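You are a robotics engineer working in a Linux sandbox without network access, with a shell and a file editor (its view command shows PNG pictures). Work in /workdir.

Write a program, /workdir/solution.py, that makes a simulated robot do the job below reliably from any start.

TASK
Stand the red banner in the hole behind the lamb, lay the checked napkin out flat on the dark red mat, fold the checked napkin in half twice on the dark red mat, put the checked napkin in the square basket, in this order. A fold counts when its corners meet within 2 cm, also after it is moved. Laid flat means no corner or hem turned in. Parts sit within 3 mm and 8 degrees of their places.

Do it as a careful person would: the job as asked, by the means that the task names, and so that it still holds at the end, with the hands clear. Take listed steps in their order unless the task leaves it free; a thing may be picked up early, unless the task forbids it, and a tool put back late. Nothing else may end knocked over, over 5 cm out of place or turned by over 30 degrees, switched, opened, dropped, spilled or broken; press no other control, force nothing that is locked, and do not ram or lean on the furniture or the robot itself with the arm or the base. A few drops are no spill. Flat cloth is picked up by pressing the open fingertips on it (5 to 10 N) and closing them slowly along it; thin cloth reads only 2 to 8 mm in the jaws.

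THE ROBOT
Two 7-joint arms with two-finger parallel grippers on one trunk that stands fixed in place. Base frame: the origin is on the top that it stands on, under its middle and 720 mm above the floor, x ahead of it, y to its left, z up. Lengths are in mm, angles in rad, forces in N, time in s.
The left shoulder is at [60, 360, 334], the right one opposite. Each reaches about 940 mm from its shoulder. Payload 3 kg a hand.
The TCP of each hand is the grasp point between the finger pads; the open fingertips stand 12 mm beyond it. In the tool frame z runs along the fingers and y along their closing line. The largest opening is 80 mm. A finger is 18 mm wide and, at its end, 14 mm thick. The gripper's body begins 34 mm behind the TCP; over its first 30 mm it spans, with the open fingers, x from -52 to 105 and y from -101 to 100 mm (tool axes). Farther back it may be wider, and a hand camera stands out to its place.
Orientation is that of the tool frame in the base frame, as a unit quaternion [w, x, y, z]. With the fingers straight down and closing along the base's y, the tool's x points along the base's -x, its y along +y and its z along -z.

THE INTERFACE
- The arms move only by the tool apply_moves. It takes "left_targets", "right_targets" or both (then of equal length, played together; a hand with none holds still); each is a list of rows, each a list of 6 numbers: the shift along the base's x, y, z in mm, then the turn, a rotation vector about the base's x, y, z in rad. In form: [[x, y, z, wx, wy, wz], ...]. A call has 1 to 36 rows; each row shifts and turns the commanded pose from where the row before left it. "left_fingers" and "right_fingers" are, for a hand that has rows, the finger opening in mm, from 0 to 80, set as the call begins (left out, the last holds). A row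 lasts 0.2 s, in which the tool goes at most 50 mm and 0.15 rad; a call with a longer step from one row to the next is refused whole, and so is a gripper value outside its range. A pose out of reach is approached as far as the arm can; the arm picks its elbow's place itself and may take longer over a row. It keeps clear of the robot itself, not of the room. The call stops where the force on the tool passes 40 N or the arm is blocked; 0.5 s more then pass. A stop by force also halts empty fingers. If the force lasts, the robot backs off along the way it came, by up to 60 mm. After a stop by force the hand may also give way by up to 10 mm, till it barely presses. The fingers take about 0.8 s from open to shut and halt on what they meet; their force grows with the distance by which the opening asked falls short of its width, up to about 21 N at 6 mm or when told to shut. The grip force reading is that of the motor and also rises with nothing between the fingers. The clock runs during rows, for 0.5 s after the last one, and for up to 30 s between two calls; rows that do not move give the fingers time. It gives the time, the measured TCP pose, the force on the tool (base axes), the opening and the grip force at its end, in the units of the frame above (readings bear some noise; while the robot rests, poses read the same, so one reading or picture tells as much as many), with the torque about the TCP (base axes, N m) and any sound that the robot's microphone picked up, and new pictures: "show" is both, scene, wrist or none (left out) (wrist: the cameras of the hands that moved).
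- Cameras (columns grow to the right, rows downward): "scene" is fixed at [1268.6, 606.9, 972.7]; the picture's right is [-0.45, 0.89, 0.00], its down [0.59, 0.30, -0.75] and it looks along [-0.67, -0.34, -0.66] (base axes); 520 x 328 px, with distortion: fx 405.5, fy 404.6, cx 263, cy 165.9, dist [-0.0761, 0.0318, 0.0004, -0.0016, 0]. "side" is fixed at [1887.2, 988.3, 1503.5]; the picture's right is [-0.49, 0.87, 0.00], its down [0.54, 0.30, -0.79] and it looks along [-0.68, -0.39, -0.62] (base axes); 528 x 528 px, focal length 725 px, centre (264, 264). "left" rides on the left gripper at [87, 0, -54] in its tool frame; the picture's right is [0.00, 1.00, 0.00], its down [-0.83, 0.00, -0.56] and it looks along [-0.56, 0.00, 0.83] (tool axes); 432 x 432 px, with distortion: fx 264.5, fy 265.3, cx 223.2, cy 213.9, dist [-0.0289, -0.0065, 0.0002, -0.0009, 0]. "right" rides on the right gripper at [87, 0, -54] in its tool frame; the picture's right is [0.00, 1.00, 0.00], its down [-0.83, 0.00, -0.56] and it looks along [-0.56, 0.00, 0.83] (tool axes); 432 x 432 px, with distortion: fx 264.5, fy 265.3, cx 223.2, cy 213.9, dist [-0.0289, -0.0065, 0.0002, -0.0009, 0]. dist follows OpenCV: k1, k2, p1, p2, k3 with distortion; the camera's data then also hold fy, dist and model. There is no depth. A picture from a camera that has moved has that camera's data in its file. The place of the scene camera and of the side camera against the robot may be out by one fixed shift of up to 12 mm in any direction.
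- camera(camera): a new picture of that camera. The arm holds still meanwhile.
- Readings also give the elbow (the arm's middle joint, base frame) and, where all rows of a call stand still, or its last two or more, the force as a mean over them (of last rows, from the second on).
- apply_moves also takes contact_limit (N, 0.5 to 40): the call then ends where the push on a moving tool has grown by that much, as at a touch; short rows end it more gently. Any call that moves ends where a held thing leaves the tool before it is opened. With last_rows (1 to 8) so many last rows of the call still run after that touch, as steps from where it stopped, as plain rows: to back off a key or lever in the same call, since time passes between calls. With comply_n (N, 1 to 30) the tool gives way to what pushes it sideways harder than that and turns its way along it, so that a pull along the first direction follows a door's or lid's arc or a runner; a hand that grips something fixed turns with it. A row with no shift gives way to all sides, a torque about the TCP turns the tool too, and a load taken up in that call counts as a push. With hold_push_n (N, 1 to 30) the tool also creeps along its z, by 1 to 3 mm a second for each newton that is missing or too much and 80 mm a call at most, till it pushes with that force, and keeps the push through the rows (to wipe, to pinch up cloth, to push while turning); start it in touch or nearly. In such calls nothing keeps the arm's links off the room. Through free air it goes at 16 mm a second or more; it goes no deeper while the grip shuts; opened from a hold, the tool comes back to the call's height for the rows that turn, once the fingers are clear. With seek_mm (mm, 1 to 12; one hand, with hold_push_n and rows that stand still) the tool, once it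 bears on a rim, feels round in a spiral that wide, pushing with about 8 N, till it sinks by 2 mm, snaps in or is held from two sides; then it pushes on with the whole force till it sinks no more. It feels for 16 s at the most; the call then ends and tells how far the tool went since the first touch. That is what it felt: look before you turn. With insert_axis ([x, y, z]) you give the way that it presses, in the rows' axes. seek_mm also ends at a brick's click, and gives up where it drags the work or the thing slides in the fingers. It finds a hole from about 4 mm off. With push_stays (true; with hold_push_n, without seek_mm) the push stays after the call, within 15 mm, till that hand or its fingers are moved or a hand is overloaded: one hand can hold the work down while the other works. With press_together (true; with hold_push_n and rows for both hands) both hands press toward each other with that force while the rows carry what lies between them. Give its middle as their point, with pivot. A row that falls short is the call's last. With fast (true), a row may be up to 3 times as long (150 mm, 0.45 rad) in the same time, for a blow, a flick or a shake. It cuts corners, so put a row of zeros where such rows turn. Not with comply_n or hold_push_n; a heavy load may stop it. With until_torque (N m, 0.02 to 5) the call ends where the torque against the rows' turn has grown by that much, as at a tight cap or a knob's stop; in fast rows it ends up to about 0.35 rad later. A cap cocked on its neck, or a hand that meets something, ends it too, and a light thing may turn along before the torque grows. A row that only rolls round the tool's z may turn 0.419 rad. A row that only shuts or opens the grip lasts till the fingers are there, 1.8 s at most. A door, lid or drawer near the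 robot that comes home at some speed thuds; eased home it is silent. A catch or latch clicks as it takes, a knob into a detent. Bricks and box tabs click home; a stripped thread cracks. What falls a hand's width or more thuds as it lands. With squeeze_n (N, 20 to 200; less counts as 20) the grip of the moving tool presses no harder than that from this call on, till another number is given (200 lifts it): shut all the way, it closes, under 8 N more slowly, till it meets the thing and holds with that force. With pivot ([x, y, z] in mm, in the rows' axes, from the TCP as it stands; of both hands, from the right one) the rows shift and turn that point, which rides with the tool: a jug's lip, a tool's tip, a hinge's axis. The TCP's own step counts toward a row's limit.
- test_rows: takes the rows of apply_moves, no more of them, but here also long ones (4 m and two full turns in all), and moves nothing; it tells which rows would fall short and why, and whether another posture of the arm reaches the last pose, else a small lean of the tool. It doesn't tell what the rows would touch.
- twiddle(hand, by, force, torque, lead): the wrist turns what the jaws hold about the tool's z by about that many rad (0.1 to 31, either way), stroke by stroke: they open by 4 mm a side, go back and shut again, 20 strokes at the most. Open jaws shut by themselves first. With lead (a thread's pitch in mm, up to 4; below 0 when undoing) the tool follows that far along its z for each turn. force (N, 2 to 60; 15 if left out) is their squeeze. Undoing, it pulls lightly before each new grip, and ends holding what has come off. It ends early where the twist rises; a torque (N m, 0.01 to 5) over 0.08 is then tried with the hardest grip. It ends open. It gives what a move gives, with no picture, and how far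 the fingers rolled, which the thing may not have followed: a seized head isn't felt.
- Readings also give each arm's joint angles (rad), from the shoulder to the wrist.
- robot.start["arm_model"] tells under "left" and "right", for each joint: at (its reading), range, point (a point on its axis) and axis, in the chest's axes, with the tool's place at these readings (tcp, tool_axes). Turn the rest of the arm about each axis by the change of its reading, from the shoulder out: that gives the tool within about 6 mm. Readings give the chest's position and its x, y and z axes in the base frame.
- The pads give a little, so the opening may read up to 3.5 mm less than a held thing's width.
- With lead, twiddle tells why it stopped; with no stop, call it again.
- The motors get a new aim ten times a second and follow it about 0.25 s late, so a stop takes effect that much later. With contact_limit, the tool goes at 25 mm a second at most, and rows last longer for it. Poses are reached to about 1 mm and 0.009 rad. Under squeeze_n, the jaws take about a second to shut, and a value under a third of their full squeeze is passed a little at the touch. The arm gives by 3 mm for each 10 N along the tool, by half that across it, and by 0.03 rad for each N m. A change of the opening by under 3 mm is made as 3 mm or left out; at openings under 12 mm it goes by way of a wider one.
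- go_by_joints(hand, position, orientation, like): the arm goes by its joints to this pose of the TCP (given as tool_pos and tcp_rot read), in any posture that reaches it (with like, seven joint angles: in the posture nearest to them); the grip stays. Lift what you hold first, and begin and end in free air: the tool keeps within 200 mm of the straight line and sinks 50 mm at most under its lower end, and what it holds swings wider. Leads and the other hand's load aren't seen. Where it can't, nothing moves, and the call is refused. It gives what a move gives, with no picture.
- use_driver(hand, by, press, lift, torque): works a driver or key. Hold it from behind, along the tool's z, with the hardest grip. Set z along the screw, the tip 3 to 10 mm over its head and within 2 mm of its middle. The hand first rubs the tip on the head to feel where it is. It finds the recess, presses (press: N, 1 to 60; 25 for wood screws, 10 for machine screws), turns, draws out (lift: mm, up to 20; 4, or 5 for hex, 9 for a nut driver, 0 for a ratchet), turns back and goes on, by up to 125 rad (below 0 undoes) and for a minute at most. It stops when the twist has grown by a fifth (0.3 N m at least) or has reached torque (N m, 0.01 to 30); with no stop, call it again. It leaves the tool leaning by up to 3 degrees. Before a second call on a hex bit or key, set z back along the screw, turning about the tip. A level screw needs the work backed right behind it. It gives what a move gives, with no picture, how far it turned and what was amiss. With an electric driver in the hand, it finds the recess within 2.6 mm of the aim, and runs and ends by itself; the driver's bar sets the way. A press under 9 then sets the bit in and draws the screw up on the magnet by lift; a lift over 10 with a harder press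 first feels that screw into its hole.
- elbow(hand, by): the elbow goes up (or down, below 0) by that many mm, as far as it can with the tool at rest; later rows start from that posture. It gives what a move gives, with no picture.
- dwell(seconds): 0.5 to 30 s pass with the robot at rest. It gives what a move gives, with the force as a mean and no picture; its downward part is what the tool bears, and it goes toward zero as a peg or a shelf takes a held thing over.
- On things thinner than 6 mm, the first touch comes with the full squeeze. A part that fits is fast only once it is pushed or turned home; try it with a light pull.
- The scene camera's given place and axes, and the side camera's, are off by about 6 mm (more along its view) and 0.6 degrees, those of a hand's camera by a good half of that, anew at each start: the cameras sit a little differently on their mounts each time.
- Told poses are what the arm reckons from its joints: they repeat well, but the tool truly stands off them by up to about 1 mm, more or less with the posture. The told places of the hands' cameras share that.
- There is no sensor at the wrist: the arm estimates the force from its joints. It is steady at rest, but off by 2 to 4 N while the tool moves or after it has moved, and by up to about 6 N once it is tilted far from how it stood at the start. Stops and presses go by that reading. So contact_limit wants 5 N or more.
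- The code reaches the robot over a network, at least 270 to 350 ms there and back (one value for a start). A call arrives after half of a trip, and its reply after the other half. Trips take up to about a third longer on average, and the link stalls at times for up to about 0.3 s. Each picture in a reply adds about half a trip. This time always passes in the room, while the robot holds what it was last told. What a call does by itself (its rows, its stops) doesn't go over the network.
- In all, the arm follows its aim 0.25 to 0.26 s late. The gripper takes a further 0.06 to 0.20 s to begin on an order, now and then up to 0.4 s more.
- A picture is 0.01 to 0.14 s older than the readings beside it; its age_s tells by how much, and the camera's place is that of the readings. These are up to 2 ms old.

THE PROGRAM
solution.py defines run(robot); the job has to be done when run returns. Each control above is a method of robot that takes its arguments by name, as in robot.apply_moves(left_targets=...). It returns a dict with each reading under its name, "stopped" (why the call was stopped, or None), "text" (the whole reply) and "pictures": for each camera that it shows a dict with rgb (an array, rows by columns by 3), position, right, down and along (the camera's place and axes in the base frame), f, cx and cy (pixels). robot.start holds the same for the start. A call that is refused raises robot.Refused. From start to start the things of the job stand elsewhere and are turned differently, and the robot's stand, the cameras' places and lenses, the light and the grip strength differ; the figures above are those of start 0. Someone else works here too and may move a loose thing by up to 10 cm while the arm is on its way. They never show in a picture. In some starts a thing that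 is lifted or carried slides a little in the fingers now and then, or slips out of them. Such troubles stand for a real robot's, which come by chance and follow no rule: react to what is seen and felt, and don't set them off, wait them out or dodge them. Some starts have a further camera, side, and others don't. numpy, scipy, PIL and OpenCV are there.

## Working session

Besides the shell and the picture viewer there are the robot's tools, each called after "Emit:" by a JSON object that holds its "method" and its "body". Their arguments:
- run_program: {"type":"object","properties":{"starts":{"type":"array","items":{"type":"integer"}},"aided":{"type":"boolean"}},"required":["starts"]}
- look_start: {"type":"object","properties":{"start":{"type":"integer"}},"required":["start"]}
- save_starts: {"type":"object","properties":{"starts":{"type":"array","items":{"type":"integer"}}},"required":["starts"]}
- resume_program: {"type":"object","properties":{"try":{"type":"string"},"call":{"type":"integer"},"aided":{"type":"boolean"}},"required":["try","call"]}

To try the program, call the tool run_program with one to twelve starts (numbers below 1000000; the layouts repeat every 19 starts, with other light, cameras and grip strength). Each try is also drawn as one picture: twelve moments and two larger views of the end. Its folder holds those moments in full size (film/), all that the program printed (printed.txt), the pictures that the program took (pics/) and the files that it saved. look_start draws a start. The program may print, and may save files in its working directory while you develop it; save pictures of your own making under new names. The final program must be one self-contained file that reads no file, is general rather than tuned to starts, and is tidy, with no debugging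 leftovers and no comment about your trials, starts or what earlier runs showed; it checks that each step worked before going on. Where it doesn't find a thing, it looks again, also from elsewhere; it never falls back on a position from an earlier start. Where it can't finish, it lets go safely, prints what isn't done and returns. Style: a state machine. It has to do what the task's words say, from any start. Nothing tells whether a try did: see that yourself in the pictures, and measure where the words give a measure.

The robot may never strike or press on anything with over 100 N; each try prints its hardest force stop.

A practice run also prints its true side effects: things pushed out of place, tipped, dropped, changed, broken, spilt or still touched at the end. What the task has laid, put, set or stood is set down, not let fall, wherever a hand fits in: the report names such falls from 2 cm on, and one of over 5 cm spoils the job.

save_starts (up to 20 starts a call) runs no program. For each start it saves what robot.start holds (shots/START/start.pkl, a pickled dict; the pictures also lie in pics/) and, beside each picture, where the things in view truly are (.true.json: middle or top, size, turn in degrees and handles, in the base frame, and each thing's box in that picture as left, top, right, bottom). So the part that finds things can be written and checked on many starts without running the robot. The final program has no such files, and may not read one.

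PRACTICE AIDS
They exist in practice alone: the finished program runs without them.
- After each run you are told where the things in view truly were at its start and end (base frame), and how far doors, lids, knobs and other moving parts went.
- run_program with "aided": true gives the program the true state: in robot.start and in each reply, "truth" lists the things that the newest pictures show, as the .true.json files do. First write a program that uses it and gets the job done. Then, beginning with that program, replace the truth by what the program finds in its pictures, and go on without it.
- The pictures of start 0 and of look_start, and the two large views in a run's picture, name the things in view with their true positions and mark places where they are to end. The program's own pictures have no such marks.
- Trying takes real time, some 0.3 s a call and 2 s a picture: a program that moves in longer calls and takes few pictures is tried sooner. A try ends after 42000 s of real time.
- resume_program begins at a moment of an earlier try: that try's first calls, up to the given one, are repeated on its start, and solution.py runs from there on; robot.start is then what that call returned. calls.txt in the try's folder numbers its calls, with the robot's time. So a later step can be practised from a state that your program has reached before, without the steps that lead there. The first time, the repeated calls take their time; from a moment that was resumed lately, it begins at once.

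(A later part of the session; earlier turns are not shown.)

```bash
cd /workdir; sed -n 1,420p src/d_job.py
```

```text
# ---------------------------------------------------------------- the job

class Job:
    """The state machine. Each state is a method that returns the next state, or None at the end."""

    STEPS = ('stand the banner in the hole behind the lamb', 'lay the napkin out flat on the mat',
             'fold the napkin in half', 'fold the napkin in half again', 'put the napkin in the basket')
    VISITS = {'survey': 2, 'find_banner': 6, 'take_banner': 5, 'plant_banner': 5, 'inspect_napkin': 14, 'inspect_basket': 12}

    def __init__(self, robot):
        self.arms = Arms(robot)
        self.white = None
        self.mount_error = np.zeros(3)
        self.mat = self.basket = self.home = self.block = self.hole = self.ball = self.flag = self.napkin = None
        self.trailing = 0.0
        self.steps_done = 0
        self.visits = Counter()
        self.history = ['start']

    def run(self, state=None):
        state, setbacks = state or self.survey, 0
        while state:
            name = state.__name__
            self.visits[name] += 1
            self.history.append(name)
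            if self.visits[name] > self.VISITS.get(name, 5) or setbacks > 3:
                print(f'Giving up: {name} does not succeed.')
                break
            try:
                state, setbacks = state(), 0
            except Setback as setback:
                print(f'{name}: {setback}')
                self.let_go()
                setbacks += 1
                state = self.survey if name == 'survey' else self.inspect_basket if self.steps_done > 3 else self.inspect_napkin if self.steps_done else self.find_banner
        for step in self.STEPS[self.steps_done:]:
            print(f'Not done: {step}.')

    def let_go(self):
        """Set down what the hands hold and take them clear."""
        arms = self.arms
        shut = [h for h in BOTH if arms.opening(h) < 15]
        with suppress(Setback):
            if self.steps_done and shut and all(self.mat.holds(arms.position(h)[:2]) for h in shut):
                arms.follow({h: [(at(arms.position(h), min(arms.position(h)[2], 45)), None)] for h in shut}, step=20)
        for opening, height in ((44, 90), (80, TRAVEL_Z)):
            with suppress(Setback):
                arms.set_fingers(BOTH, opening)
            with suppress(Setback):
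                arms.rise(BOTH, height)
        for hand in BOTH:
            arms.untwist(hand)

    # ---- looking

    def view(self):
        return View(self.arms.reply, self.white, self.mount_error)

    def look_from(self, camera, yaw, pitch):
        rotation = tool(yaw, pitch)
        self.arms.travel(LEFT, camera - rotation @ CAMERA_IN_TOOL, rotation, fingers=80, picture=True)
        return self.view()

    def look_down(self, place, height, yaw=0.0, pitch=CAMERA_TILT):
        return self.look_from(at(place, height), yaw, pitch)

    def look_aslant(self, point, distance, yaw):
        tilt = np.radians(CAMERA_TILT)
        return self.look_from(point + distance * at(-np.sin(tilt) * heading(yaw), np.cos(tilt)), yaw, 0)

    def search(self, what, find, first=None):
        """Look over the table from one place after another until find succeeds."""
        middle = -150.0 if self.mat is None else self.mat.centre[1]
        places = [(440, middle + 480), (540, middle + 380), (420, middle + 250), (420, middle + 60), (400, middle + 600)]
        for place in ([] if first is None else [within_reach(LEFT, first, 0, 520)]) + places:
            found = find(self.look_down(place, 520))
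            if found is not None:
                return found
        raise Setback(f'{what} is not to be seen')

    def rest_right_arm(self):
        if norm(self.arms.aim[RIGHT][0] - REST[RIGHT]) > 20:
            self.arms.travel(RIGHT, REST[RIGHT], tool())
        for hand in BOTH:
            self.arms.untwist(hand)

    def survey(self):
        """Learn the light, the mat's place and how the camera sits on the hand."""
        self.rest_right_arm()
        self.white = np.ones(3)
        self.white = self.search('the table', table_colour)
        mat = find_mat(self.view()) or self.search('the mat', find_mat)
        place = np.array([mat.centre[0], mat.corners()[:, 1].max() - MAT_SIZE[1] / 2])
        for aside in (80, 20, -40):
            error = find_mount_error(self.look_down(place + (-20, aside), 220))
            if error is not None:
                self.mount_error = self.mount_error + error
                break
        else:
            raise Setback('the finger pads do not show against the mat')
        for height in (520, 570):
            self.mat = find_mat(self.look_down(place + (0, 40), height))
            if self.mat and np.abs(self.mat.size - MAT_SIZE).max() < 40:
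                return self.find_banner
            place = self.mat.centre if self.mat else place
        raise Setback('the mat does not show whole')

    # ---- the banner

    def outward(self, place):
        return bearing(place[:2] - SHOULDER[LEFT])

    def locate_hole(self, lamb):
        for turn, out in ((0, 50), (-40, 90), (30, 20)):
            yaw = self.outward(lamb)
            hole = find_hole(self.look_down(lamb[:2] + out * heading(yaw), 290, yaw + turn))
            if hole is not None:
                return hole
        raise Setback('the hole behind the lamb is not to be seen')

    def locate_upright_banner(self, place):
        """The ball and the flag's bearing of a banner that stands at about this place, or None."""
        views = []
        for turn in (20, -50, -90, 55):
            views.append(self.look_near(at(place, CROSS_HEIGHT), self.outward(place) + turn))
            ball = find_ball(views, place)
            flag = None if ball is None else find_flag(views, ball)
            if flag is not None:
                return ball, flag
        return None

    def look_near(self, point, yaw):
        return self.look_from(point + at(-90 * heading(yaw), 180), yaw, 15)

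    def find_banner(self):
        lamb = self.search('the lamb', find_lamb)
        self.block = find_block(self.view())
        if self.block is None:
            self.block = self.search("the banner's block", find_block)
        self.hole = self.locate_hole(lamb)
        found = self.locate_upright_banner(self.block)
        if found is None:
            raise Setback('the banner does not stand in its block')
        self.ball, self.flag = found
        return self.take_banner

    def take_banner(self):
        """Grip the pole just under its ball, the flag between the fingers, and draw it out."""
        arms = self.arms
        yaw = nearest_turn(self.flag, self.outward(self.ball) - 45, 180)
        axis = unit(at(np.tan(np.radians(BLOCK_LEAN)) * heading(self.flag), 1))
        rotation = turn_onto(UP, axis) @ tool(yaw, POLE_PITCH)
        arms.travel(LEFT, self.ball + 40 * axis, rotation, fingers=44, picture=True)
        view = self.view()
        spots = yellow_spots(view, self.ball, self.ball[2], 6)
        if not spots:
            raise Setback('the banner is no longer where it was')
        ball = view.on_level(spots[0], self.ball[2])
        arms.follow({LEFT: [(ball - GRIP_BELOW_BALL * axis, None), (None, None)]}, step=15, picture=True)
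        view = self.view()
        seen = find_held_ball(view)
        if seen is None or norm(seen - view.pixel(ball)) > 25:
            raise Setback('the banner is not between the fingers')
        arms.set_fingers([LEFT], 0)
        if not 5 < arms.opening(LEFT) < 12:
            raise Setback('the fingers did not close on the pole')
        arms.shift({LEFT: 60 * axis}, step=10)
        return self.plant_banner

    def plant_banner(self):
        """Bring the pole's foot over the hole by sight and lower it until it bears."""
        arms = self.arms
        rotation = tool(self.outward(self.hole), POLE_PITCH)
        hover = at(self.hole, HOLE_TOP + POLE_LENGTH - GRIP_BELOW_BALL + 42)
        arms.follow({LEFT: [(hover + 6 * UP, rotation), (hover, None), (None, None)]}, step=30, picture=True)
        for _ in range(6):
            view = self.view()
            pole, hole = find_held_pole(view), find_hole(view)
            if pole is None or hole is None:
                raise Setback('the pole or the hole does not show')
            self.hole = hole
            foot, axis = pole
            if angle_between(axis, UP) > 3 or norm((hole - foot)[:2]) > 8:
                turn = turn_onto(axis, UP)
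                arms.follow({LEFT: [(hole + 42 * UP + turn @ (view.tool_position - foot), turn @ view.tool_rotation),
                                    (None, None)]}, step=15, picture=True)
                continue
            arms.shift({LEFT: hole + 5 * UP - foot}, step=10)
            sunk = self.lower_until_touch(HOLE_DEPTH + 9) - 5
            if sunk > HOLE_DEPTH - 6:
                arms.shift({LEFT: 2 * UP})
                arms.set_fingers([LEFT], 44)
                arms.shift({LEFT: 60 * UP}, step=15)
                return self.check_banner
            arms.follow({LEFT: [(view.tool_position, None), (None, None)]}, step=10, picture=True)
        raise Setback('the pole does not go into the hole')

    def lower_until_touch(self, depth):
        """Lower the left hand slowly until it meets something; returns how far it went."""
        top = self.arms.position(LEFT)[2]
        try:
            self.arms.send({LEFT: [[0, 0, -depth / 30, 0, 0, 0]] * 30}, contact_limit=7)
        except Setback:
            pass
        position, rotation = self.arms.aim[LEFT]
        self.arms.aim[LEFT] = (at(position, self.arms.position(LEFT)[2]), rotation)
        return top - self.arms.position(LEFT)[2]

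    def check_banner(self):
        found = self.locate_upright_banner(self.hole)
        if found is None or angle_between(found[0] - self.hole + HOLE_DEPTH * UP, UP) > 8:
            raise Setback('the banner does not stand in the hole')
        self.ball = found[0]
        self.steps_done = 1
        return self.inspect_napkin

    # ---- the napkin

    def locate_napkin(self):
        def from_afar(view):
            return find_napkin(view, [self.mat], MAT_TOP, 440, 2)

        napkin = self.napkin
        for attempt in range(4):
            if napkin is None:
                napkin = self.search('the napkin', from_afar)
            place, size = (napkin.box.centre, norm(napkin.box.size)) if isinstance(napkin, Napkin) else napkin
            height = np.clip(0.9 * size + 60 * attempt, 290, 480)
            view = self.look_down(within_reach(LEFT, place - (25 * attempt, 0), 0, 660), height, 0, 18)
            napkin = find_napkin(view, [self.mat, self.basket], MAT_TOP + CLOTH)
            if napkin and napkin.whole and norm(napkin.box.centre - place) < 90:
                return napkin
        raise Setback('the napkin does not show whole')

    def work_place(self):
        """Where on the mat both arms reach well."""
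        x, y = self.mat.centre
        return np.array([np.clip(465, x - 75, x + 75), np.clip(-30, y - 110, y + 110)])

    def inspect_napkin(self):
        self.rest_right_arm()
        napkin = self.napkin = self.locate_napkin()
        self.steps_done, reached = 1, self.steps_done
        if not self.mat.holds(napkin.outline, 60):
            return self.shake_out_napkin if self.visits['fetch_napkin'] > 1 or self.basket else self.fetch_napkin
        last = self.history[-2]
        if last == 'spread_napkin' and napkin.share > 0.78 and napkin.side(self.trailing + 180).in_reach():
            return self.smooth_napkin
        if self.mat.holds(napkin.outline):
            if napkin.is_flat():
                self.steps_done = 2
                return self.fold_once
            if reached >= 2 and napkin.is_folded(1):
                self.steps_done = 3
                return self.fold_again
            if reached >= 3 and napkin.is_folded(2):
                self.steps_done = 4
                return self.nip_corners
        if last == 'smooth_napkin' and napkin.share > 0.92 and napkin.bluntest_corner().blunt > 7:
            return self.stroke_corner
        if napkin.best_hem(self.trailing) and self.history[-6:].count('spread_napkin') < 3:
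            return self.spread_napkin
        if napkin.diagonal() and self.history[-2:].count('open_napkin') == 0:
            return self.open_napkin
        return self.shake_out_napkin

    def press(self, poses, opening, level=MAT_TOP + CLOTH, depth=2.0):
        """Set the open fingertips on cloth whose top lies at that level; the arm gives by depth."""
        arms, paths, touch = self.arms, {}, {}
        for hand, (place, rotation) in poses.items():
            if norm(arms.aim[hand][0] - at(place, 50)) > 120:
                arms.travel(hand, at(place, TRAVEL_Z), rotation, fingers=opening)
        arms.follow({h: [(at(place, level + 45), rotation)] * 3 for h, (place, rotation) in poses.items()}, fingers=opening)
        arms.forget_aims(poses)
        for hand, (place, rotation) in poses.items():
            z = touch[hand] = level + 0.3 - min(rotation[2] @ (x, 0, 12) for x in (-9, 9))
            paths[hand] = [(at(place, z + above), rotation) for above in (8, 3, -depth, -depth)]
        try:
            arms.follow(paths, step=[16, 2.5, 0.8, 1])
        except Setback:
            if any(norm(arms.position(h) - at(poses[h][0], touch[h])) > 3 for h in poses):
                raise

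    def pinch(self, poses, opening, level=MAT_TOP + CLOTH, depth=2.0):
        """Press the open fingertips on the cloth and shut them along it."""
        arms = self.arms
        self.press(poses, opening, level, depth)
        tremor = [[0.02 * (-1) ** i, 0, 0, 0, 0, 0] for i in range(6)]
        try:
            arms.send({h: tremor for h in poses}, 0)
        except Setback:
            arms.set_fingers(poses, 0)

    def check_holding(self, hands):
        for hand in hands:
            if self.arms.opening(hand) < 1.2:
                raise Setback(f'the {hand} hand holds no cloth')

    def pinch_ridge(self, grips, opening):
        """Pinch up a ridge between two grips and lift it a little; over a short ridge the wrists lean apart."""
        grips = deal(grips)
        across = grips[RIGHT][0] - grips[LEFT][0]
        pitch = np.interp(norm(across), (120, 215, 280), (-23, -16, 0))
        self.pinch({hand: (place, tool(nearest_turn(bearing(closing) + 90, bearing(across) + turn, 180), pitch))
                    for turn, (hand, (place, closing)) in zip((0, 180), grips.items())}, opening)
        self.arms.rise(BOTH, 34, step=8)
        self.check_holding(BOTH)
        return Ridge(self.arms, norm(across), bearing(across), pitch)

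    def ground(self, place):
        """The height of what the napkin lies on at a place."""
        if self.basket and self.basket.holds(place):
            return BASKET_FLOOR + MAT_TOP * self.mat.holds(self.basket.centre)
        return MAT_TOP * self.mat.holds(place, 20)

    def gather(self, place, rotation, opening=80):
        """Shut the left hand's fingers on a corner from both sides, which takes all its layers."""
        self.pinch({LEFT: (place, rotation)}, opening, self.ground(place), depth=PAR('gd',0.7) if can_press(LEFT, place) else -0.3)

    def fetch_napkin(self):
        """Draw the napkin over the mat by one corner, which opens the hems that trail."""
        arms, napkin = self.arms, self.napkin
        corner = napkin.corner_toward(heading(-45))
        place = corner.point + 38 * corner.ahead + 20 * corner.behind
        level = self.ground(place) + CLOTH
        self.pinch({LEFT: (place, tool(nearest_turn(bearing(corner.ahead) - 90, -30, 180)))}, 50, level)
        arms.rise([LEFT], 50, step=10)
        self.check_holding([LEFT])
        y = self.mat.centre[1]
        arms.follow({LEFT: [((640, y + 200, 50), None), ((520, y + 20, 50), tool(-30)),
                            ((370, y - 90, 45), tool(-50)), ((380, y - 83, 22), None)]}, step=25)
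        arms.set_fingers([LEFT], 30)
        self.napkin, self.trailing = (np.array([480, y + 50]), 450), 0
        return self.inspect_napkin

    def fingers_fit(self, corner):
        """Whether the open left hand can stand over a corner, clear of the basket's rim and the banner."""
        place = corner.point + 30 * corner.inward
        tips = [place + a * corner.inward + b * left_of(corner.inward) for a in (-12, 12) for b in (-54, 0, 54)]
        on_rim = self.basket and any(self.basket.holds(t, 6) for t in tips) and not self.basket.holds(tips, -10)
        return not on_rim and MIN_REACH + 20 < reach(LEFT, place) < MAX_REACH and norm(place - self.hole[:2]) > 150

    def shake_out_napkin(self):
        """Let the napkin hang from one corner and lay it out lengthwise, which shows the opposite corner."""
        arms, napkin = self.arms, self.napkin
        corners = list(filter(self.fingers_fit, napkin.corners()))
        corners = corners or list(filter(self.fingers_fit, map(napkin.corner_toward, heading(np.arange(8) * 45).T)))
        if not corners:
            raise Setback('no corner of the napkin can be reached')
        corner = min(corners, key=lambda c: c.inward @ heading(self.trailing) - 2 * can_press(LEFT, c.point))
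        self.trailing += 100
        place = corner.point + 34 * corner.inward
        yaw = nearest_turn(bearing(corner.inward), easy_yaw(LEFT, place), 180)
        if can_press(LEFT, place):
            self.pinch({LEFT: (place, tool(yaw))}, 40, self.ground(place) + CLOTH)
        else:
            self.gather(corner.point + 26 * corner.inward, tool(yaw))
        arms.rise([LEFT], 50, step=10)
        self.check_holding([LEFT])
        y = max(-230, self.mat.centre[1] - 170)
        arms.follow({LEFT: [(at(place, 430), None), ((620, max(place[1], y + 280), 430), tool(-60)),
                            ((660, y + 580, 430), None), (None, None)]}, step=25)
        self.check_holding([LEFT])
        path = (660, 540, 380), (620, 300, 110), (570, 150, 45), (520, 0, 45), (523, 8, 24)
        arms.follow({LEFT: [((x, y + ahead, z), None) for x, ahead, z in path]}, step=25)
        arms.set_fingers([LEFT], 50)
        self.napkin, self.trailing = (np.array([560, y + 170]), 450), 80
        return self.inspect_napkin

    def open_napkin(self):
        """Hang the napkin from two opposite corners and lay it down as a triangle, which shows two hems."""
        ridge = self.pinch_ridge(self.napkin.diagonal(), 44)
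        place = self.work_place()
        ridge.turn = -90
        self.lay_doubled(ridge, place - (70, 20), 0, 212)
        self.napkin, self.trailing = (place + (50, -20), 470), 180
        return self.inspect_napkin

    def spread_napkin(self):
        """Hang the napkin from the two corners of one hem and draw it out over the mat."""
        arms, hem = self.arms, self.napkin.best_hem(self.trailing)
        ridge = self.pinch_ridge(hem.corner_grips(), 47)
        ridge.turn, facing = (-90, 0) if nearest_turn(hem.facing - ridge.turn, 0) > 0 else (0, -90)
        place = self.work_place()
        ridge.lead(place, facing, [(-30, 200), (-170, 310), (-170, 310)], step=25)
        self.check_holding(BOTH)
        ridge.lead(place, facing, [(-170, 270), (-125, 225), (45, 75), (108, 36), (98, 25), (100, 20), (100, 16), (112, 16)],
                   step=[20, 20, 20, 20, 4, 2, 0.8, 4])
        arms.move_jaws({h: at(38 * heading(facing), 0) for h in BOTH}, 66)
        arms.rise(BOTH, TRAVEL_Z, step=25)
        self.napkin, self.trailing = (place, 425), facing + 180
        return self.inspect_napkin

    def smooth_napkin(self):
        """Set a fingertip on each corner of the hem that was laid last, and draw the cloth taut."""
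        facing = self.trailing + 180
        hem = self.napkin.side(facing)
        slack = [max(NAPKIN_SIDE - self.napkin.side(facing + turn).length, 0) for turn in (-90, 90)]
        strokes = [(length + PAR('so',10)) * heading(self.napkin.box.facing(facing)) + apart * hem.along
                   for length, apart in zip(slack, (-PAR('sa',6), PAR('sa',6)))]
        grips = deal([(*grip, stroke) for grip, stroke in zip(hem.corner_grips(PAR('sd',-12)), strokes)])
        across = bearing(grips[RIGHT][0] - grips[LEFT][0])
        self.press({hand: (grips[hand][0], tool(across + turn)) for hand, turn in zip(BOTH, (0, 180))}, 30)
        self.arms.shift({hand: at(grips[hand][2], 0) for hand in BOTH}, step=2)
        self.arms.rise(BOTH, TRAVEL_Z, step=25)
        return self.inspect_napkin

    def stroke_corner(self):
        """Brush a corner that stands up or is turned in outward with the shut fingers."""
        corner = self.napkin.bluntest_corner()
        stroke = [at(corner.ideal + inset * corner.inward, z) for inset, z in ((55, 26), (50, 21), (10, 21), (10, 60))]
        self.arms.travel(RIGHT, at(stroke[0], 50), tool(90, -15), fingers=0)
        self.arms.follow({RIGHT: [(point, None) for point in stroke]}, step=4)
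        return self.inspect_napkin

    def lay_doubled(self, ridge, start, facing, drop=150.0):
        """Lift a ridge till both halves hang free, and lay them down together from start on."""
        self.arms.rise(BOTH, drop + 20, step=18)
```

```bash
cd /workdir; sed -n 421,900p src/d_job.py
```

```text
        ridge.swing(start, drop + 20, nearest_turn(facing + 90, -45, 180), step=20)
        self.check_holding(BOTH)
        descent = drop * np.array([(0.07, 1.03), (0.47, 0.88), (0.8, 0.67), (1.1, 0.39)])
        ridge.lead(start, facing, [*descent, (drop + 45, 30), (drop + 65, 24), (drop + 75, 22)], step=[14] * 6 + [4])
        self.arms.move_jaws({h: at(10 * heading(facing), 0) for h in BOTH}, 28)
        self.arms.rise(BOTH, TRAVEL_Z, step=25)

    def fold_once(self):
        """Lift the napkin by the middles of two opposite hems and lay it down doubled."""
        ridge = self.pinch_ridge([self.napkin.side(facing).middle_grip(12) for facing in (0, 180)], 43)
        place = self.work_place()
        self.lay_doubled(ridge, place + (0, 145), -90)
        self.napkin, self.trailing = (place, 410), 90
        return self.inspect_napkin

    def fold_again(self):
        """Lift the strip by the middles of its long sides and lay it down doubled."""
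        hems = self.napkin.side(90)
        grip, _ = hems.middle_grip(PAR('il',4), PAR('ol',2))
        opposite = grip + PAR('len',124) * left_of(hems.along) - PAR('on',1) * hems.along
        ridge = self.pinch_ridge([(grip, hems.along), (opposite, hems.along)], 46)
        start = self.mat.nearest(RUNWAY_START, -45)
        self.lay_doubled(ridge, start, RUNWAY)
        self.napkin, self.trailing = (start + 160 * heading(RUNWAY), 220), RUNWAY + 135
        return self.inspect_napkin

    def look_at_tips(self, place, course):
        """The tips that show from close by at the corner which points along course."""
        rotation = tool(course + 180, 20)
        self.arms.travel(LEFT, at(place, 150) - rotation @ CAMERA_IN_TOOL, rotation, fingers=80, picture=True)
        napkin = find_napkin(self.view(), [self.mat, self.basket], self.ground(place) + 2 * CLOTH, 120, 0.5)
        if napkin is None:
            raise Setback("the napkin's corners are not where they were")
        PAR('s%d=' % np.ptp(napkin.tips(course) @ heading(course + 90)) + _short(), 0)
        return napkin.tips(course)

    def nip_corners(self):
        """Push the tips of the four corners onto one another from both sides."""
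        course = self.napkin.box.facing(RUNWAY) + 135
        axes = np.array([heading(course), heading(course + 90)])
        ahead, aside = (self.look_at_tips(self.napkin.corner_toward(axes[0]).point, course) @ axes.T).T
        line = min(ahead.max() - 8, ahead.min() - 2)
        left, right = max(aside + ahead - line), min(aside - ahead + line)
        place, widest = (line, (left + right) / 2) @ axes, 70
        if self.basket and self.basket.holds(place):
            place = self.basket.nearest(place, -42)
            room = BASKET_SIDE / 2 - np.abs(self.basket.axes @ (place - self.basket.centre)).max()
            widest = min(46 + 2.8 * (room - 42), widest)
        if np.ptp(aside) > PAR('nip', 12):
            self.pinch({LEFT: (place, tool(course + 180, 5))}, np.clip(left - right + 14, 46, widest), self.ground(place), depth=-0.3)
            with suppress(Slipped):
                self.arms.set_fingers([LEFT], 30)
            self.arms.go(LEFT, at(place, 52), step=15)
            self.look_at_tips(place, course)
        return self.inspect_basket

    # ---- the basket

    def locate_basket(self):
        self.rest_right_arm()
        self.basket = self.search('the basket', find_basket, self.basket and self.basket.centre - (40, 0))
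        self.home = self.home or self.basket
        block = find_block(self.view())
        if block is not None:
            self.block = block
        return self.basket

    def inspect_basket(self):
        basket = self.locate_basket()
        napkin = self.napkin = self.locate_napkin()
        folded, inside = napkin.is_packet(), basket.holds(napkin.outline, 0)
        if folded and not inside:
            goal, facing = self.berth()
            ready = norm(basket.centre - goal) < 15 and abs(basket.facing(facing) - facing) < 7
            return self.draw_into_basket if ready or basket.holds(self.crease_root(), -10) else self.bring_basket
        if folded and self.history[-2] == 'draw_into_basket':
            return self.nip_corners
        if self.basket_is_away():
            return self.return_basket
        self.steps_done = 5 if folded else 1
        return None if folded else self.inspect_napkin

    def basket_is_away(self):
        return self.basket and norm(self.basket.centre - self.home.centre) > 25

    def carry_basket(self, goal, facing):
        """Carry the basket by its far wall, just over the table and round the banner's block; facing is that wall's."""
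        arms, start, home = self.arms, self.basket.centre, self.home

        def pose(centre, facing, level):
            grip = centre + (BASKET_SIDE - BASKET_WALL) / 2 * heading(facing)
            return at(grip, level + BASKET_RIM - 9), tool(facing - 90)

        stages = [(start, self.basket.facing(-22))]
        lane = max(self.block[0] + 170, 600)
        ends = np.clip([start[1], goal[1]], self.block[1] - 120, self.block[1] + 160)
        if np.ptp(ends) > 30:
            stages += [(np.array([lane, y]), home.yaw) for y in ends]
        stages += [(goal + 20 * (goal[1] < ends[1] < ends[0] - 30), facing), (goal, facing)]
        levels = [MAT_TOP * self.mat.holds(centre, 20) for centre in (start, goal)]
        arms.travel(LEFT, *pose(*stages[0], levels[0] + 45), fingers=24)
        arms.go(LEFT, *pose(*stages[0], levels[0]), step=6)
        arms.set_fingers([LEFT], 0)
        if not 3 < arms.opening(LEFT) < 12:
            raise Setback("the fingers did not close on the basket's wall")
        path = [pose(*stage, 36) for stage in stages] + [pose(goal, facing, levels[1] + 0.5)] * 2
        try:
            arms.follow({LEFT: path}, step=[4] + [18] * (len(stages) - 1) + [3, 3])
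        finally:
            facing = bearing(arms.rotation(LEFT)[:, 1])
            centre = arms.position(LEFT)[:2] - BASKET_SIDE / 2 * heading(facing)
            self.basket = Box(centre + BASKET_SIDE / np.sqrt(2) * heading(facing + np.arange(45, 360, 90)).T)
        arms.set_fingers([LEFT], 20)
        arms.rise([LEFT], 80, step=15)

    def crease_root(self):
        """The middle of the line on which the last crease stands."""
        return self.napkin.side(RUNWAY).middle_grip(18, PAR('rl', 8))[0]

    def berth(self):
        """The place for the basket just beyond the napkin's crease, and the bearing that leads into it."""
        facing = self.napkin.box.facing(RUNWAY)
        return self.crease_root() + (BASKET_SIDE / 2 + 62) * heading(facing), facing

    def bring_basket(self):
        """Both hands cannot reach the basket where it stands, so bring it to the napkin."""
        goal, facing = self.berth()
        self.carry_basket(goal, facing - 90)
        return self.inspect_basket

    def grip_crease(self, ridge, root, facing):
        """The left hand lifts the end of the crease that stands open, so that the right hand can take the flat one."""
        arms, opening, ground = self.arms, 42, self.ground(root)
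        ahead, aside = heading(facing), heading(facing + 90)
        places = {LEFT: root + (opening / 2 - PAR('bl', 13)) * ahead + PAR('sl', 66) * aside,
                  RIGHT: root + (opening / 2 - PAR('br', 8)) * ahead - PAR('sr', 60) * aside}
        for hand, yaw in zip(BOTH, (facing - 90, facing + 90)):
            arms.travel(hand, at(places[hand], TRAVEL_Z), tool(yaw, ridge.pitch), fingers=opening)
        arms.follow({hand: [(at(places[hand], ground + 55), None)] * 2 for hand in BOTH})
        for hand, draw, z in ((LEFT, 8, 18), (RIGHT, PAR('dr', 24), PAR('zr', 24))):
            arms.follow({hand: [(at(places[hand], ground + z), None)] * 2}, step=5)
            arms.move_jaws({hand: at(-draw * ahead, 0)}, 0)
            if arms.opening(hand) < 1.2:
                yaw, roll = (facing - 90, -2) if hand == LEFT else (facing + 90, 2)
                arms.rise([hand], 50)
                self.press({hand: (places[hand], tool(yaw, ridge.pitch, roll))}, opening, ground + 1.5 * CLOTH)
                arms.move_jaws({hand: at(-opening / 2 * ahead, 0)}, 0)
                PAR('pin=', 0)
            PAR('g%.1f=' % arms.opening(hand), 0)
            self.check_holding([hand])
            arms.rise([hand], PAR('lift', 86), step=6)

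    def draw_into_basket(self):
        """Held by both ends of its crease the napkin keeps its shape; draw it in over the rim that way."""
        arms, basket, root, facing = self.arms, self.basket, self.crease_root(), self.napkin.box.facing(RUNWAY)
        ridge = Ridge(arms, 124, facing - 90, -23)
        self.grip_crease(ridge, root, facing)
        facing = basket.facing(facing)
        ridge.turn, rim = facing - 90, basket.centre - BASKET_SIDE / 2 * heading(facing)
        end = BASKET_SIDE - BASKET_WALL - PAR('end', 38)
        path = [(ahead, z) for ahead, z in ((-32, 82), (45, 82), (110, 40), (end - 10, 29))
                if ahead > (root - rim) @ heading(facing)]
        ridge.lead(rim, facing, [*path, (end, 27)], step=[10] * len(path) + [4])
        arms.move_jaws({hand: 4 * UP for hand in BOTH}, 24)
        arms.rise(BOTH, TRAVEL_Z, step=25)
        self.napkin = (basket.centre, BASKET_SIDE)
        return self.inspect_basket

    def return_basket(self):
        try:
            self.carry_basket(self.home.centre, self.home.yaw)
        finally:
            self.napkin = (self.basket.centre, BASKET_SIDE)
        return self.inspect_basket


def run(robot):
    Job(robot).run()
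```

```bash
cd /workdir; cat dev/log.py; cat mk.sh; cat dev/all2.py; cat dev/tb.sh; ls dev; ls runs | tail -20
```

```text
# ======== development only
import pickle, traceback, time
_F = open('log.txt', 'w')
def LOG(*a): print(*a, file=_F, flush=True)
TR = {}; KEEP = []; STATE = ['']; NCALL = [0]
def _rel(C):
    a = 45 if C[0, 1] < 250 else 90; M = np.array([at(heading(a), 0), at(heading(a + 90), 0), UP])
    return ''.join('(%d,%d,%d)' % tuple(np.round(M @ (C[i] - C[0]))) for i in (3, 2, 1))
def _nap():
    t = TR.get('checked napkin')
    if not t: return ''
    C = np.array(t['own_corners']); d = lambda i, j: norm(C[i] - C[j])
    if max(d(*k) for k in combinations(range(4),2))<90: return 'nap Q%d c1=%s top%d rel3,2,1 %s' % (max(d(*k) for k in combinations(range(4),2)), '%d,%d,%d' % tuple(C[1]), t['top_z'], _rel(C))
    if max(d(0,3),d(1,2))<90: return 'nap H c0=%s c1=%s top%d 3-0 %s 2-1 %s' % ('%d,%d,%d' % tuple(C[0]), '%d,%d,%d' % tuple(C[1]), t['top_z'], '(%d,%d,%d)' % tuple(C[3]-C[0]), '(%d,%d,%d)' % tuple(C[2]-C[1]))
    return 'nap %s top%d open%.2f d01,23,03,12,02,13=%s' % (' '.join('%d,%d,%d' % tuple(p) for p in C), t['top_z'], t['lies_open'], [round(d(*k)) for k in ((0,1),(2,3),(0,3),(1,2),(0,2),(1,3))])
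def _short():
    t = TR.get('checked napkin')
    if not t: return ''
    C = np.array(t['own_corners']); D = sorted(round(norm(C[i] - C[j])) for i, j in combinations(range(4), 2))
    return '%.2f%s' % (t['lies_open'], '/%d' % D[-1] if D[-1] < 80 else '/%d,%d' % (D[0], D[1]) if D[1] < 60 else '')
_send = Arms.send
def send(self, rows, fingers=None, **o):
    if DEV.get('pics') and STATE[0] in DEV['pics']: o['show'] = 'both'
    before = self.reply
    try: _send(self, rows, fingers, **o)
    finally:
        Q = self.reply; NCALL[0] += 1
        LOG('  #%d t%.0f' % (NCALL[0], Q['t']), ' | '.join('%s %s F%s w%.1f j%.1f' % (h[0], Q[h + '_tool_pos'], [round(f) for f in Q[h + '_wrist_force']], Q[h + '_gripper_width'], Q[h + '_joint angles'][2]) for h in rows), Q['stopped'] or '', *[l for l in Q['text'].split('\n') if 'sound' in l or 'short' in l])
        if Q is not before and Q.get('pictures'):
            for t in Q.get('truth') or []:
                if 'centre' in t and t['name'] in ('checked napkin', 'easter banner', 'plaster lamb', 'square basket', 'banner block', 'dark red mat'):
                    old = TR.get(t['name']); TR[t['name']] = t
                    if t['name'] == 'checked napkin':
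                        if not old or old['own_corners'] != t['own_corners']: LOG('     ', _nap())
                    elif not old or norm(np.subtract(old['centre'], t['centre'])) > 1.5: LOG('     ', t['name'], t['centre'], t['yaw'], t['tilt'], t['foot_top_z'])
            q = dict(Q); q['pictures'] = {k: v for k, v in Q['pictures'].items() if k == LEFT}; KEEP.append((NCALL[0], STATE[0], q))
Arms.send = send
_untw = Arms.untwist
def untw(self, h):
    b = self.reply[h + '_joint angles']; _untw(self, h)
    if b is not self.reply[h + '_joint angles']: NCALL[0] += 1; LOG('  #%d untwist' % NCALL[0], h, b, self.reply[h + '_joint angles']); TRACE.append('U' + h[0])
Arms.untwist = untw
class Stop(BaseException): pass
TRACE = []
def _wrap(name):
    f = getattr(Job, name)
    def g(self):
        if name in DEV.get('stop', ()) and self.visits[name] >= DEV['stop'][name]: raise Stop
        STATE[0] = name; LOG('==', name, 'after call', NCALL[0])
        pickle.dump({k: v for k, v in vars(self).items() if k in ('white', 'mount_error', 'hole', 'ball', 'steps_done')} | {'mat': self.mat and self.mat.corners()}, open('state.pkl', 'wb'))
        try: return f(self)
        finally:
            if name in ('inspect_napkin', 'inspect_basket') and isinstance(self.napkin, Napkin):
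                n = self.napkin; LOG('   seen share %.3f' % n.share, 'box', n.box.size.round(), 'sides', [(round(s.length), round(s.bend), round(s.first.angle)) for s in n.sides()], 'corners', [s.first.point.round().tolist() for s in n.sides()])
                TRACE.append('[%s]' % (_short() + (_rel(np.array(TR['checked napkin']['own_corners'])) if TR and self.history[-2] in ('fold_again', 'draw_into_basket', 'return_basket') else '')))
            elif name not in ('survey','take_banner','check_banner'): TRACE.append(name[:4])
    g.__name__ = name; setattr(Job, name, g)
for _n in [n for n in vars(Job) if n.split('_')[0] in ('survey', 'find', 'take', 'plant', 'inspect', 'fetch', 'spread', 'fold', 'tow', 'raise', 'shake', 'open', 'smooth', 'tidy', 'stroke', 'nip', 'bring', 'draw', 'return') or n in ('check_banner', 'check_basket')]: _wrap(_n)
CYCLE = [0]
def PAR(name, default):
    if '=' in name: LOG('   ', name); TRACE.append(name)
    V = DEV.get('V', [{}]); return V[CYCLE[0] % len(V)].get(name, DEV.get(name, default))
LAY = {0: {'plaster lamb': [226.0, 230.0], 'dark red mat': [447.0, -151.0], 'banner block': [432.0, 241.0]}, 1: {'plaster lamb': [292.0, 217.0], 'dark red mat': [414.0, -150.0], 'banner block': [433.0, 227.0]}, 2: {'plaster lamb': [277.0, 204.0], 'dark red mat': [414.0, -145.0], 'banner block': [406.0, 241.0]}, 3: {'plaster lamb': [225.0, 224.0], 'banner block': [433.0, 244.0], 'dark red mat': [419.0, -157.0]}, 4: {'plaster lamb': [275.0, 246.0], 'dark red mat': [438.0, -153.0], 'banner block': [438.0, 236.0]}, 5: {'plaster lamb': [269.0, 225.0], 'banner block': [438.0, 254.0], 'dark red mat': [398.0, -149.0]}, 6: {'plaster lamb': [268.0, 437.0], 'dark red mat': [394.0, 46.0]}, 7: {'plaster lamb': [273.0, 198.0], 'dark red mat': [402.0, -154.0], 'banner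 block': [405.0, 243.0]}, 8: {'plaster lamb': [288.0, 199.0], 'dark red mat': [413.0, -155.0], 'banner block': [449.0, 230.0]}, 9: {'plaster lamb': [278.0, 445.0], 'dark red mat': [394.0, 48.0]}, 10: {'plaster lamb': [241.0, 214.0], 'banner block': [451.0, 239.0], 'dark red mat': [405.0, -152.0]}, 11: {'plaster lamb': [214.0, 226.0], 'dark red mat': [414.0, -150.0], 'banner block': [357.0, 249.0]}, 12: {'plaster lamb': [257.0, 237.0], 'banner block': [457.0, 228.0], 'dark red mat': [417.0, -155.0]}, 13: {'plaster lamb': [285.0, 226.0], 'banner block': [435.0, 232.0], 'dark red mat': [447.0, -157.0]}, 14: {'plaster lamb': [251.0, 217.0], 'banner block': [411.0, 229.0], 'dark red mat': [420.0, -154.0]}, 15: {'plaster lamb': [286.0, 211.0], 'banner block': [467.0, 235.0], 'dark red mat': [432.0, -155.0]}, 16: {'plaster lamb': [229.0, 228.0], 'banner block': [343.0, 251.0], 'dark red mat': [404.0, -149.0]}, 17: {'plaster lamb': [267.0, 217.0], 'dark red mat': [424.0, -152.0], 'banner block': [383.0, 232.0]}, 18: {'plaster lamb': [271.0, 226.0], 'dark red mat': [406.0, -148.0], 'banner block': [404.0, 245.0]}}
def run(robot):
    if 'R' in DEV:
        T = {t['name']: t['centre'][:2] for t in robot.start['truth'] if 'centre' in t}
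        lay = min(LAY, key=lambda s: np.mean([norm(np.subtract(T[n], p)) for n, p in LAY[s].items() if n in T]))
        DEV.update(DEV['R'][(lay - DEV['first']) % 19 % len(DEV['R'])]); TRACE.append(str(DEV['R'][(lay - DEV['first']) % 19 % len(DEV['R'])]).replace("'", '').replace(' ', ''))
        LOG('PARS', TRACE[-1])
    job = Job(robot); t0 = time.time()
    try:
        if 'resume' in DEV: DEV['resume'](job)
        else: job.run()
    except Stop: pass
    except Exception: print(traceback.format_exc()[-900:])
    print(*TRACE, 't=%.0f' % job.arms.reply['t'], 'real %.0f' % (time.time() - t0))
    pickle.dump((job.white, job.mount_error, job.mat and job.mat.corners(), KEEP), open('keep.pkl', 'wb'))
#!/bin/sh
# mk.sh 'DEV dict' [extra files]
cd /workdir; D="$1"; shift; { cat src/[a-z]_*.py; for f in "$@"; do cat $f; done; echo; echo "DEV = $D"; cat dev/log.py; } > solution.py; python3 -m py_compile solution.py
# all2.py: every first fold 2 of whole runs: parameters, jaws, result
import glob,re,sys
for d in sorted(glob.glob('/workdir/runs/*_start*')):
    n=int(d.split('/')[-1][:3])
    if n<int(sys.argv[1]): continue
    try: L=open(d+'/log.txt').read()
    except: continue
    if '== fold_once' not in L or '== fold_again' not in L: continue
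    par=re.search('PARS (.*)',L); a=L[L.index('== fold_once'):L.index('== fold_again')]; b=L[L.index('== fold_again'):]
    h=re.findall(r'3-0 (\S+) 2-1 (\S+)',a); bx=re.findall(r'share (\S+) box \[(.*?)\] sides (\[.*?\])',a)
    j=re.search(r'l \[[^\]]*1(?:69|70|71)\.\d\].*?w([\d.]+).*?w([\d.]+)',b); b=b[:b.find('seen share')+200]
    q=re.search(r'nap (Q\d+).*rel3,2,1 (\S+)',b); bx2=re.findall(r'share (\S+) box \[(.*?)\] sides (\[.*?\])',b)
    f=lambda x:'%s %s b%d'%(x[0][1:],x[1].replace('.',''),max(s[1] for s in eval(x[2])))
    print(d.split('/')[-1].replace('_start',':'),par and par[1] or '',''.join(h[-1]) if h else '-',f(bx[-1]),'|',j and j[1],j and j[2],q and q[1],q and q[2],f(bx2[0]) if bx2 else '')
#!/bin/bash
# tb.sh RUN: flat corner heights, fold-1 jaws/offsets, fold-2 jaws/offsets
cd /workdir
for d in runs/$(printf %03d $1)_start*; do f=$d/log.txt; echo -n "${d##*start}: "; grep -E "^ +nap [0-9]" $f | tail -1 | awk '{split($2,a,",");split($3,b,",");split($4,c,",");split($5,d,","); printf "z[%s %s %s %s] ", a[3],b[3],c[3],d[3]}'
sed -n '/== fold_once/,/== inspect/p' $f | grep -E " 1(69|70|71)\.[0-9]\]" | tail -1 | grep -oE "w[0-9.]+" | tr '\n' ' '
grep -E "^ +nap H" $f | head -1 | awk '{printf "%s %s  ", $7,$9}'
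sed -n '/== fold_again/,/== inspect/p' $f | grep -E " 1(69|70|71)\.[0-9]\]" | head -1 | grep -oE "w[0-9.]+" | tr '\n' ' '
grep -E "^ +nap Q" $f | head -1 | awk '{printf "%s %s %s", $2,$4,$6}';  echo; done
all2.py
b2.py
base.py
bias.py
bl.py
cam.py
cs.py
cz.py
e1.py
e10.py
e11.py
e12.py
e13.py
e14.py
e15.py
e16.py
e17.py
e18.py
e19.py
e2.py
e20.py
e21.py
e22.py
e23.py
e24.py
e25.py
e26.py
e27.py
e28.py
e29.py
e3.py
e30.py
e31.py
e32.py
e33.py
e4.py
e5.py
e6.py
e7.py
e8.py
e9.py
ed.py
f2.py
film.py
fl.py
fm.py
fs.py
fz.py
hf.py
hv.py
iv.py
ivs.sh
jj.py
k.py
kin.py
l2.sh
lg.sh
lib.py
ln.py
log.py
lr.py
lr2.py
ls.py
mont.py
ph.py
pk.py
pp.py
qv.py
res.py
rp.py
sc.py
sets.py
st.py
summ.py
t1.py
t2.py
t3.py
t4.py
t5.py
t6.py
t7.py
tb.sh
tw.py
wp.py
wr.py
ws.sh
x.py
x1.py
x10.py
x11.py
x12.py
x13.py
x14.py
x15.py
x16.py
x17.py
x18.py
x19.py
x2.py
x20.py
x21.py
x22.py
x23.py
x24.py
x25.py
x26.py
x27.py
x28.py
x29.py
x3.py
x30.py
x31.py
x32.py
x33.py
x34.py
x35.py
x36.py
x37.py
x38.py
x39.py
x4.py
x40.py
x41.py
x42.py
x43.py
x44.py
x45.py
x5.py
x6.py
x7.py
x8.py
x9.py
134_start232
134_start233
134_start234
134_start235
135_start226
136_start236
136_start237
136_start238
136_start239
136_start240
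136_start241
137_start242
137_start243
137_start244
137_start245
137_start246
137_start247
137_start248
137_start249
137_start250
```

```bash
cd /workdir; python3 dev/all2.py 130 | tail -40; bash dev/tb.sh 137
```

```text
130:222 {on:-2} (-7,-8,0)(-5,-4,0) .497 311 155 b7 | 3.0 1.8 Q22 (-4,-9,0)(-11,-20,1)(-6,-16,2) .261 163 156 b14
130:223 {on:6} (-8,-7,0)(-3,-4,-1) .498 313 155 b6 | 2.2 1.9 Q17 (-6,-4,0)(-11,12,0)(-8,13,1) .266 167 157 b8
130:224 {on:-2} (-30,38,0)(-26,-1,-1) .524 323 163 b26 | 2.0 2.0 None None .498 316 167 b20
130:225 {on:6} (-7,-7,0)(-3,-4,-1) .493 311 154 b7 | 1.9 1.4 Q50 (16,16,0)(14,42,0)(30,41,2) .266 162 175 b24
130:226 {on:-2} (-8,-7,0)(-5,-5,-1) .497 312 154 b7 | 3.4 1.7 Q15 (-4,-4,0)(-8,-13,3)(-4,-9,3) .260 156 163 b10
130:227 {on:6} (-9,-7,0)(-3,-5,-2) .491 311 154 b7 | 2.4 1.8 Q18 (0,-7,1)(-6,-18,1)(-3,-16,4) .263 156 170 b8
130:228 {on:-2} (-7,-7,0)(-5,-3,-8) .494 312 155 b6 | 2.2 1.6 Q24 (-4,-8,0)(-11,-22,1)(-6,-21,10) .266 156 172 b12
130:229 {on:6} (-7,-7,0)(-6,-1,-7) .492 311 154 b6 | 2.7 2.2 Q18 (-8,-17,0)(-11,-11,3)(-4,-9,12) .259 161 157 b10
134:230  (14,8,0)(9,5,0) .496 313 153 b6 | 1.9 2.2 Q19 (-17,10,0)(-18,8,1)(-13,-4,2) .253 154 157 b6
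134:231  (14,8,0)(10,5,-1) .497 313 153 b5 | 1.8 3.0 Q37 (-28,23,0)(-27,13,0)(-33,16,1) .252 159 161 b14
134:232  (15,7,0)(13,3,-10) .500 315 154 b7 | 2.1 2.4 Q23 (-20,13,0)(-17,6,0)(-12,-9,0) .259 161 160 b9
134:233  (14,7,0)(9,2,-2) .499 315 155 b6 | 1.7 3.1 Q29 (-23,18,0)(-20,7,0)(-18,-4,0) .261 158 158 b7
134:234  (16,6,0)(8,9,-1) .496 313 153 b8 | 2.2 3.6 Q38 (-13,19,1)(8,-13,0)(-6,-15,0) .251 161 167 b18
134:235  (19,6,0)(10,7,-3) .499 313 153 b8 | 1.7 2.3 Q39 (-27,17,0)(1,-10,0)(-16,-11,0) .271 165 165 b11
136:236  (-8,-6,0)(-7,-4,-7) .492 311 154 b7 | 2.4 1.8 Q20 (-14,-12,0)(-16,0,0)(-19,6,0) .248 153 157 b8
136:237  (-5,-9,0)(-4,-5,0) .496 310 156 b6 | 2.4 1.8 Q19 (-16,-10,0)(-19,-5,0)(-17,5,0) .253 156 155 b7
136:238  (-8,-7,0)(-5,-2,0) .496 313 155 b5 | 2.5 1.8 Q19 (-14,-7,0)(-17,0,0)(-16,10,0) .252 154 161 b7
136:239  (-9,-7,0)(-5,-2,-12) .492 310 154 b6 | 2.4 3.6 Q17 (-7,-14,0)(-9,-6,0)(-14,2,0) .241 154 156 b6
136:240  (-9,-5,0)(-3,-6,-1) .495 312 154 b7 | 3.6 1.8 Q15 (-10,-9,0)(-9,5,0)(-10,7,0) .262 156 159 b6
136:241  (-7,-7,0)(-18,12,-28) .501 313 157 b6 | 3.6 1.8 Q23 (-14,-16,0)(-16,-2,0)(-13,8,0) .259 155 163 b5
137:242 {on:9} (-5,-7,0)(-2,-3,-1) .491 309 155 b6 | 2.7 1.9 Q17 (-6,-9,0)(-13,6,0)(-11,8,1) .258 163 153 b8
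137:243 {on:12} (-6,-6,0)(-4,-4,0) .493 311 155 b6 | 2.4 1.8 Q16 (-8,-4,0)(-15,8,0)(-10,7,1) .253 157 153 b7
137:244 {on:9,len:134} (-5,-8,0)(-13,8,-18) .484 311 154 b7 | 4.2 1.8 Q34 (-1,-13,0)(-6,14,2)(10,11,22) .259 166 153 b11
137:245 {on:9} (-8,-8,0)(-2,-4,0) .491 313 153 b7 | 1.8 1.3 Q44 (7,7,0)(4,41,0)(18,40,2) .262 163 159 b9
137:246 {on:12} (-7,-6,0)(-2,-4,0) .490 311 154 b6 | 2.4 1.8 Q65 (-15,39,0)(-16,63,0)(-23,1,1) .249 168 151 b18
137:247 {on:9,len:134} (-5,-8,0)(-5,-4,-10) .485 310 155 b5 | 2.1 1.8 Q36 (-3,-23,0)(-11,4,2)(-6,13,10) .258 163 156 b7
137:248 {on:9} (-32,-27,11)(-5,-7,-12) .480 308 153 b10 | 3.1 1.8 Q30 (-1,-16,0)(-7,-17,1)(16,-3,16) .263 160 157 b13
137:249 {on:12} (-8,-7,0)(-4,-6,-1) .490 311 154 b7 | 2.1 1.6 Q37 (4,4,0)(4,35,0)(18,33,1) .265 165 168 b17
137:250 {on:9,len:134} (-7,-8,0)(-3,-3,0) .488 311 153 b7 | 2.3 1.7 Q20 (-8,-6,0)(-11,13,1)(-6,12,2) .255 160 152 b8
242: z[5 5 5 5] w1.9 w1.9 (-5,-7,0) (-2,-3,-1)  w2.7 w1.9 Q17 top26 (-6,-9,0)(-13,6,0)(-11,8,1)
243: z[5 5 5 5] w1.8 w2.1 (-6,-6,0) (-4,-4,0)  w2.4 w1.8 Q16 top32 (-8,-4,0)(-15,8,0)(-10,7,1)
244: z[5 26 5 5] w2.0 w2.0 (-5,-8,0) (-13,8,-18)  w4.2 w1.8 Q34 top32 (-1,-13,0)(-6,14,2)(10,11,22)
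245: z[5 5 5 5] w2.1 w1.8 (-8,-8,0) (-2,-4,0)  w1.8 w1.3 Q44 top29 (7,7,0)(4,41,0)(18,40,2)
246: z[40 37 43 43] w2.1 w2.1 (-7,-6,0) (-2,-4,0)  w2.4 w1.8 Q65 top47 (-15,39,0)(-16,63,0)(-23,1,1)
247: z[5 18 5 5] w1.8 w2.1 (-5,-8,0) (-5,-4,-10)  w2.1 w1.8 Q36 top31 (-3,-23,0)(-11,4,2)(-6,13,10)
248: z[5 19 10 5] w2.2 w2.0 (-32,-27,11) (-5,-7,-12)  w3.1 w1.8 Q30 top39 (-1,-16,0)(-7,-17,1)(16,-3,16)
249: z[5 5 5 5] w1.9 w1.9 (-8,-7,0) (-4,-6,-1)  w2.1 w1.6 Q37 top33 (4,4,0)(4,35,0)(18,33,1)
250: z[5 5 5 5] w2.0 w2.0 (-7,-8,0) (-3,-3,0)  w2.3 w1.7 Q20 top28 (-8,-6,0)(-11,13,1)(-6,12,2)
```

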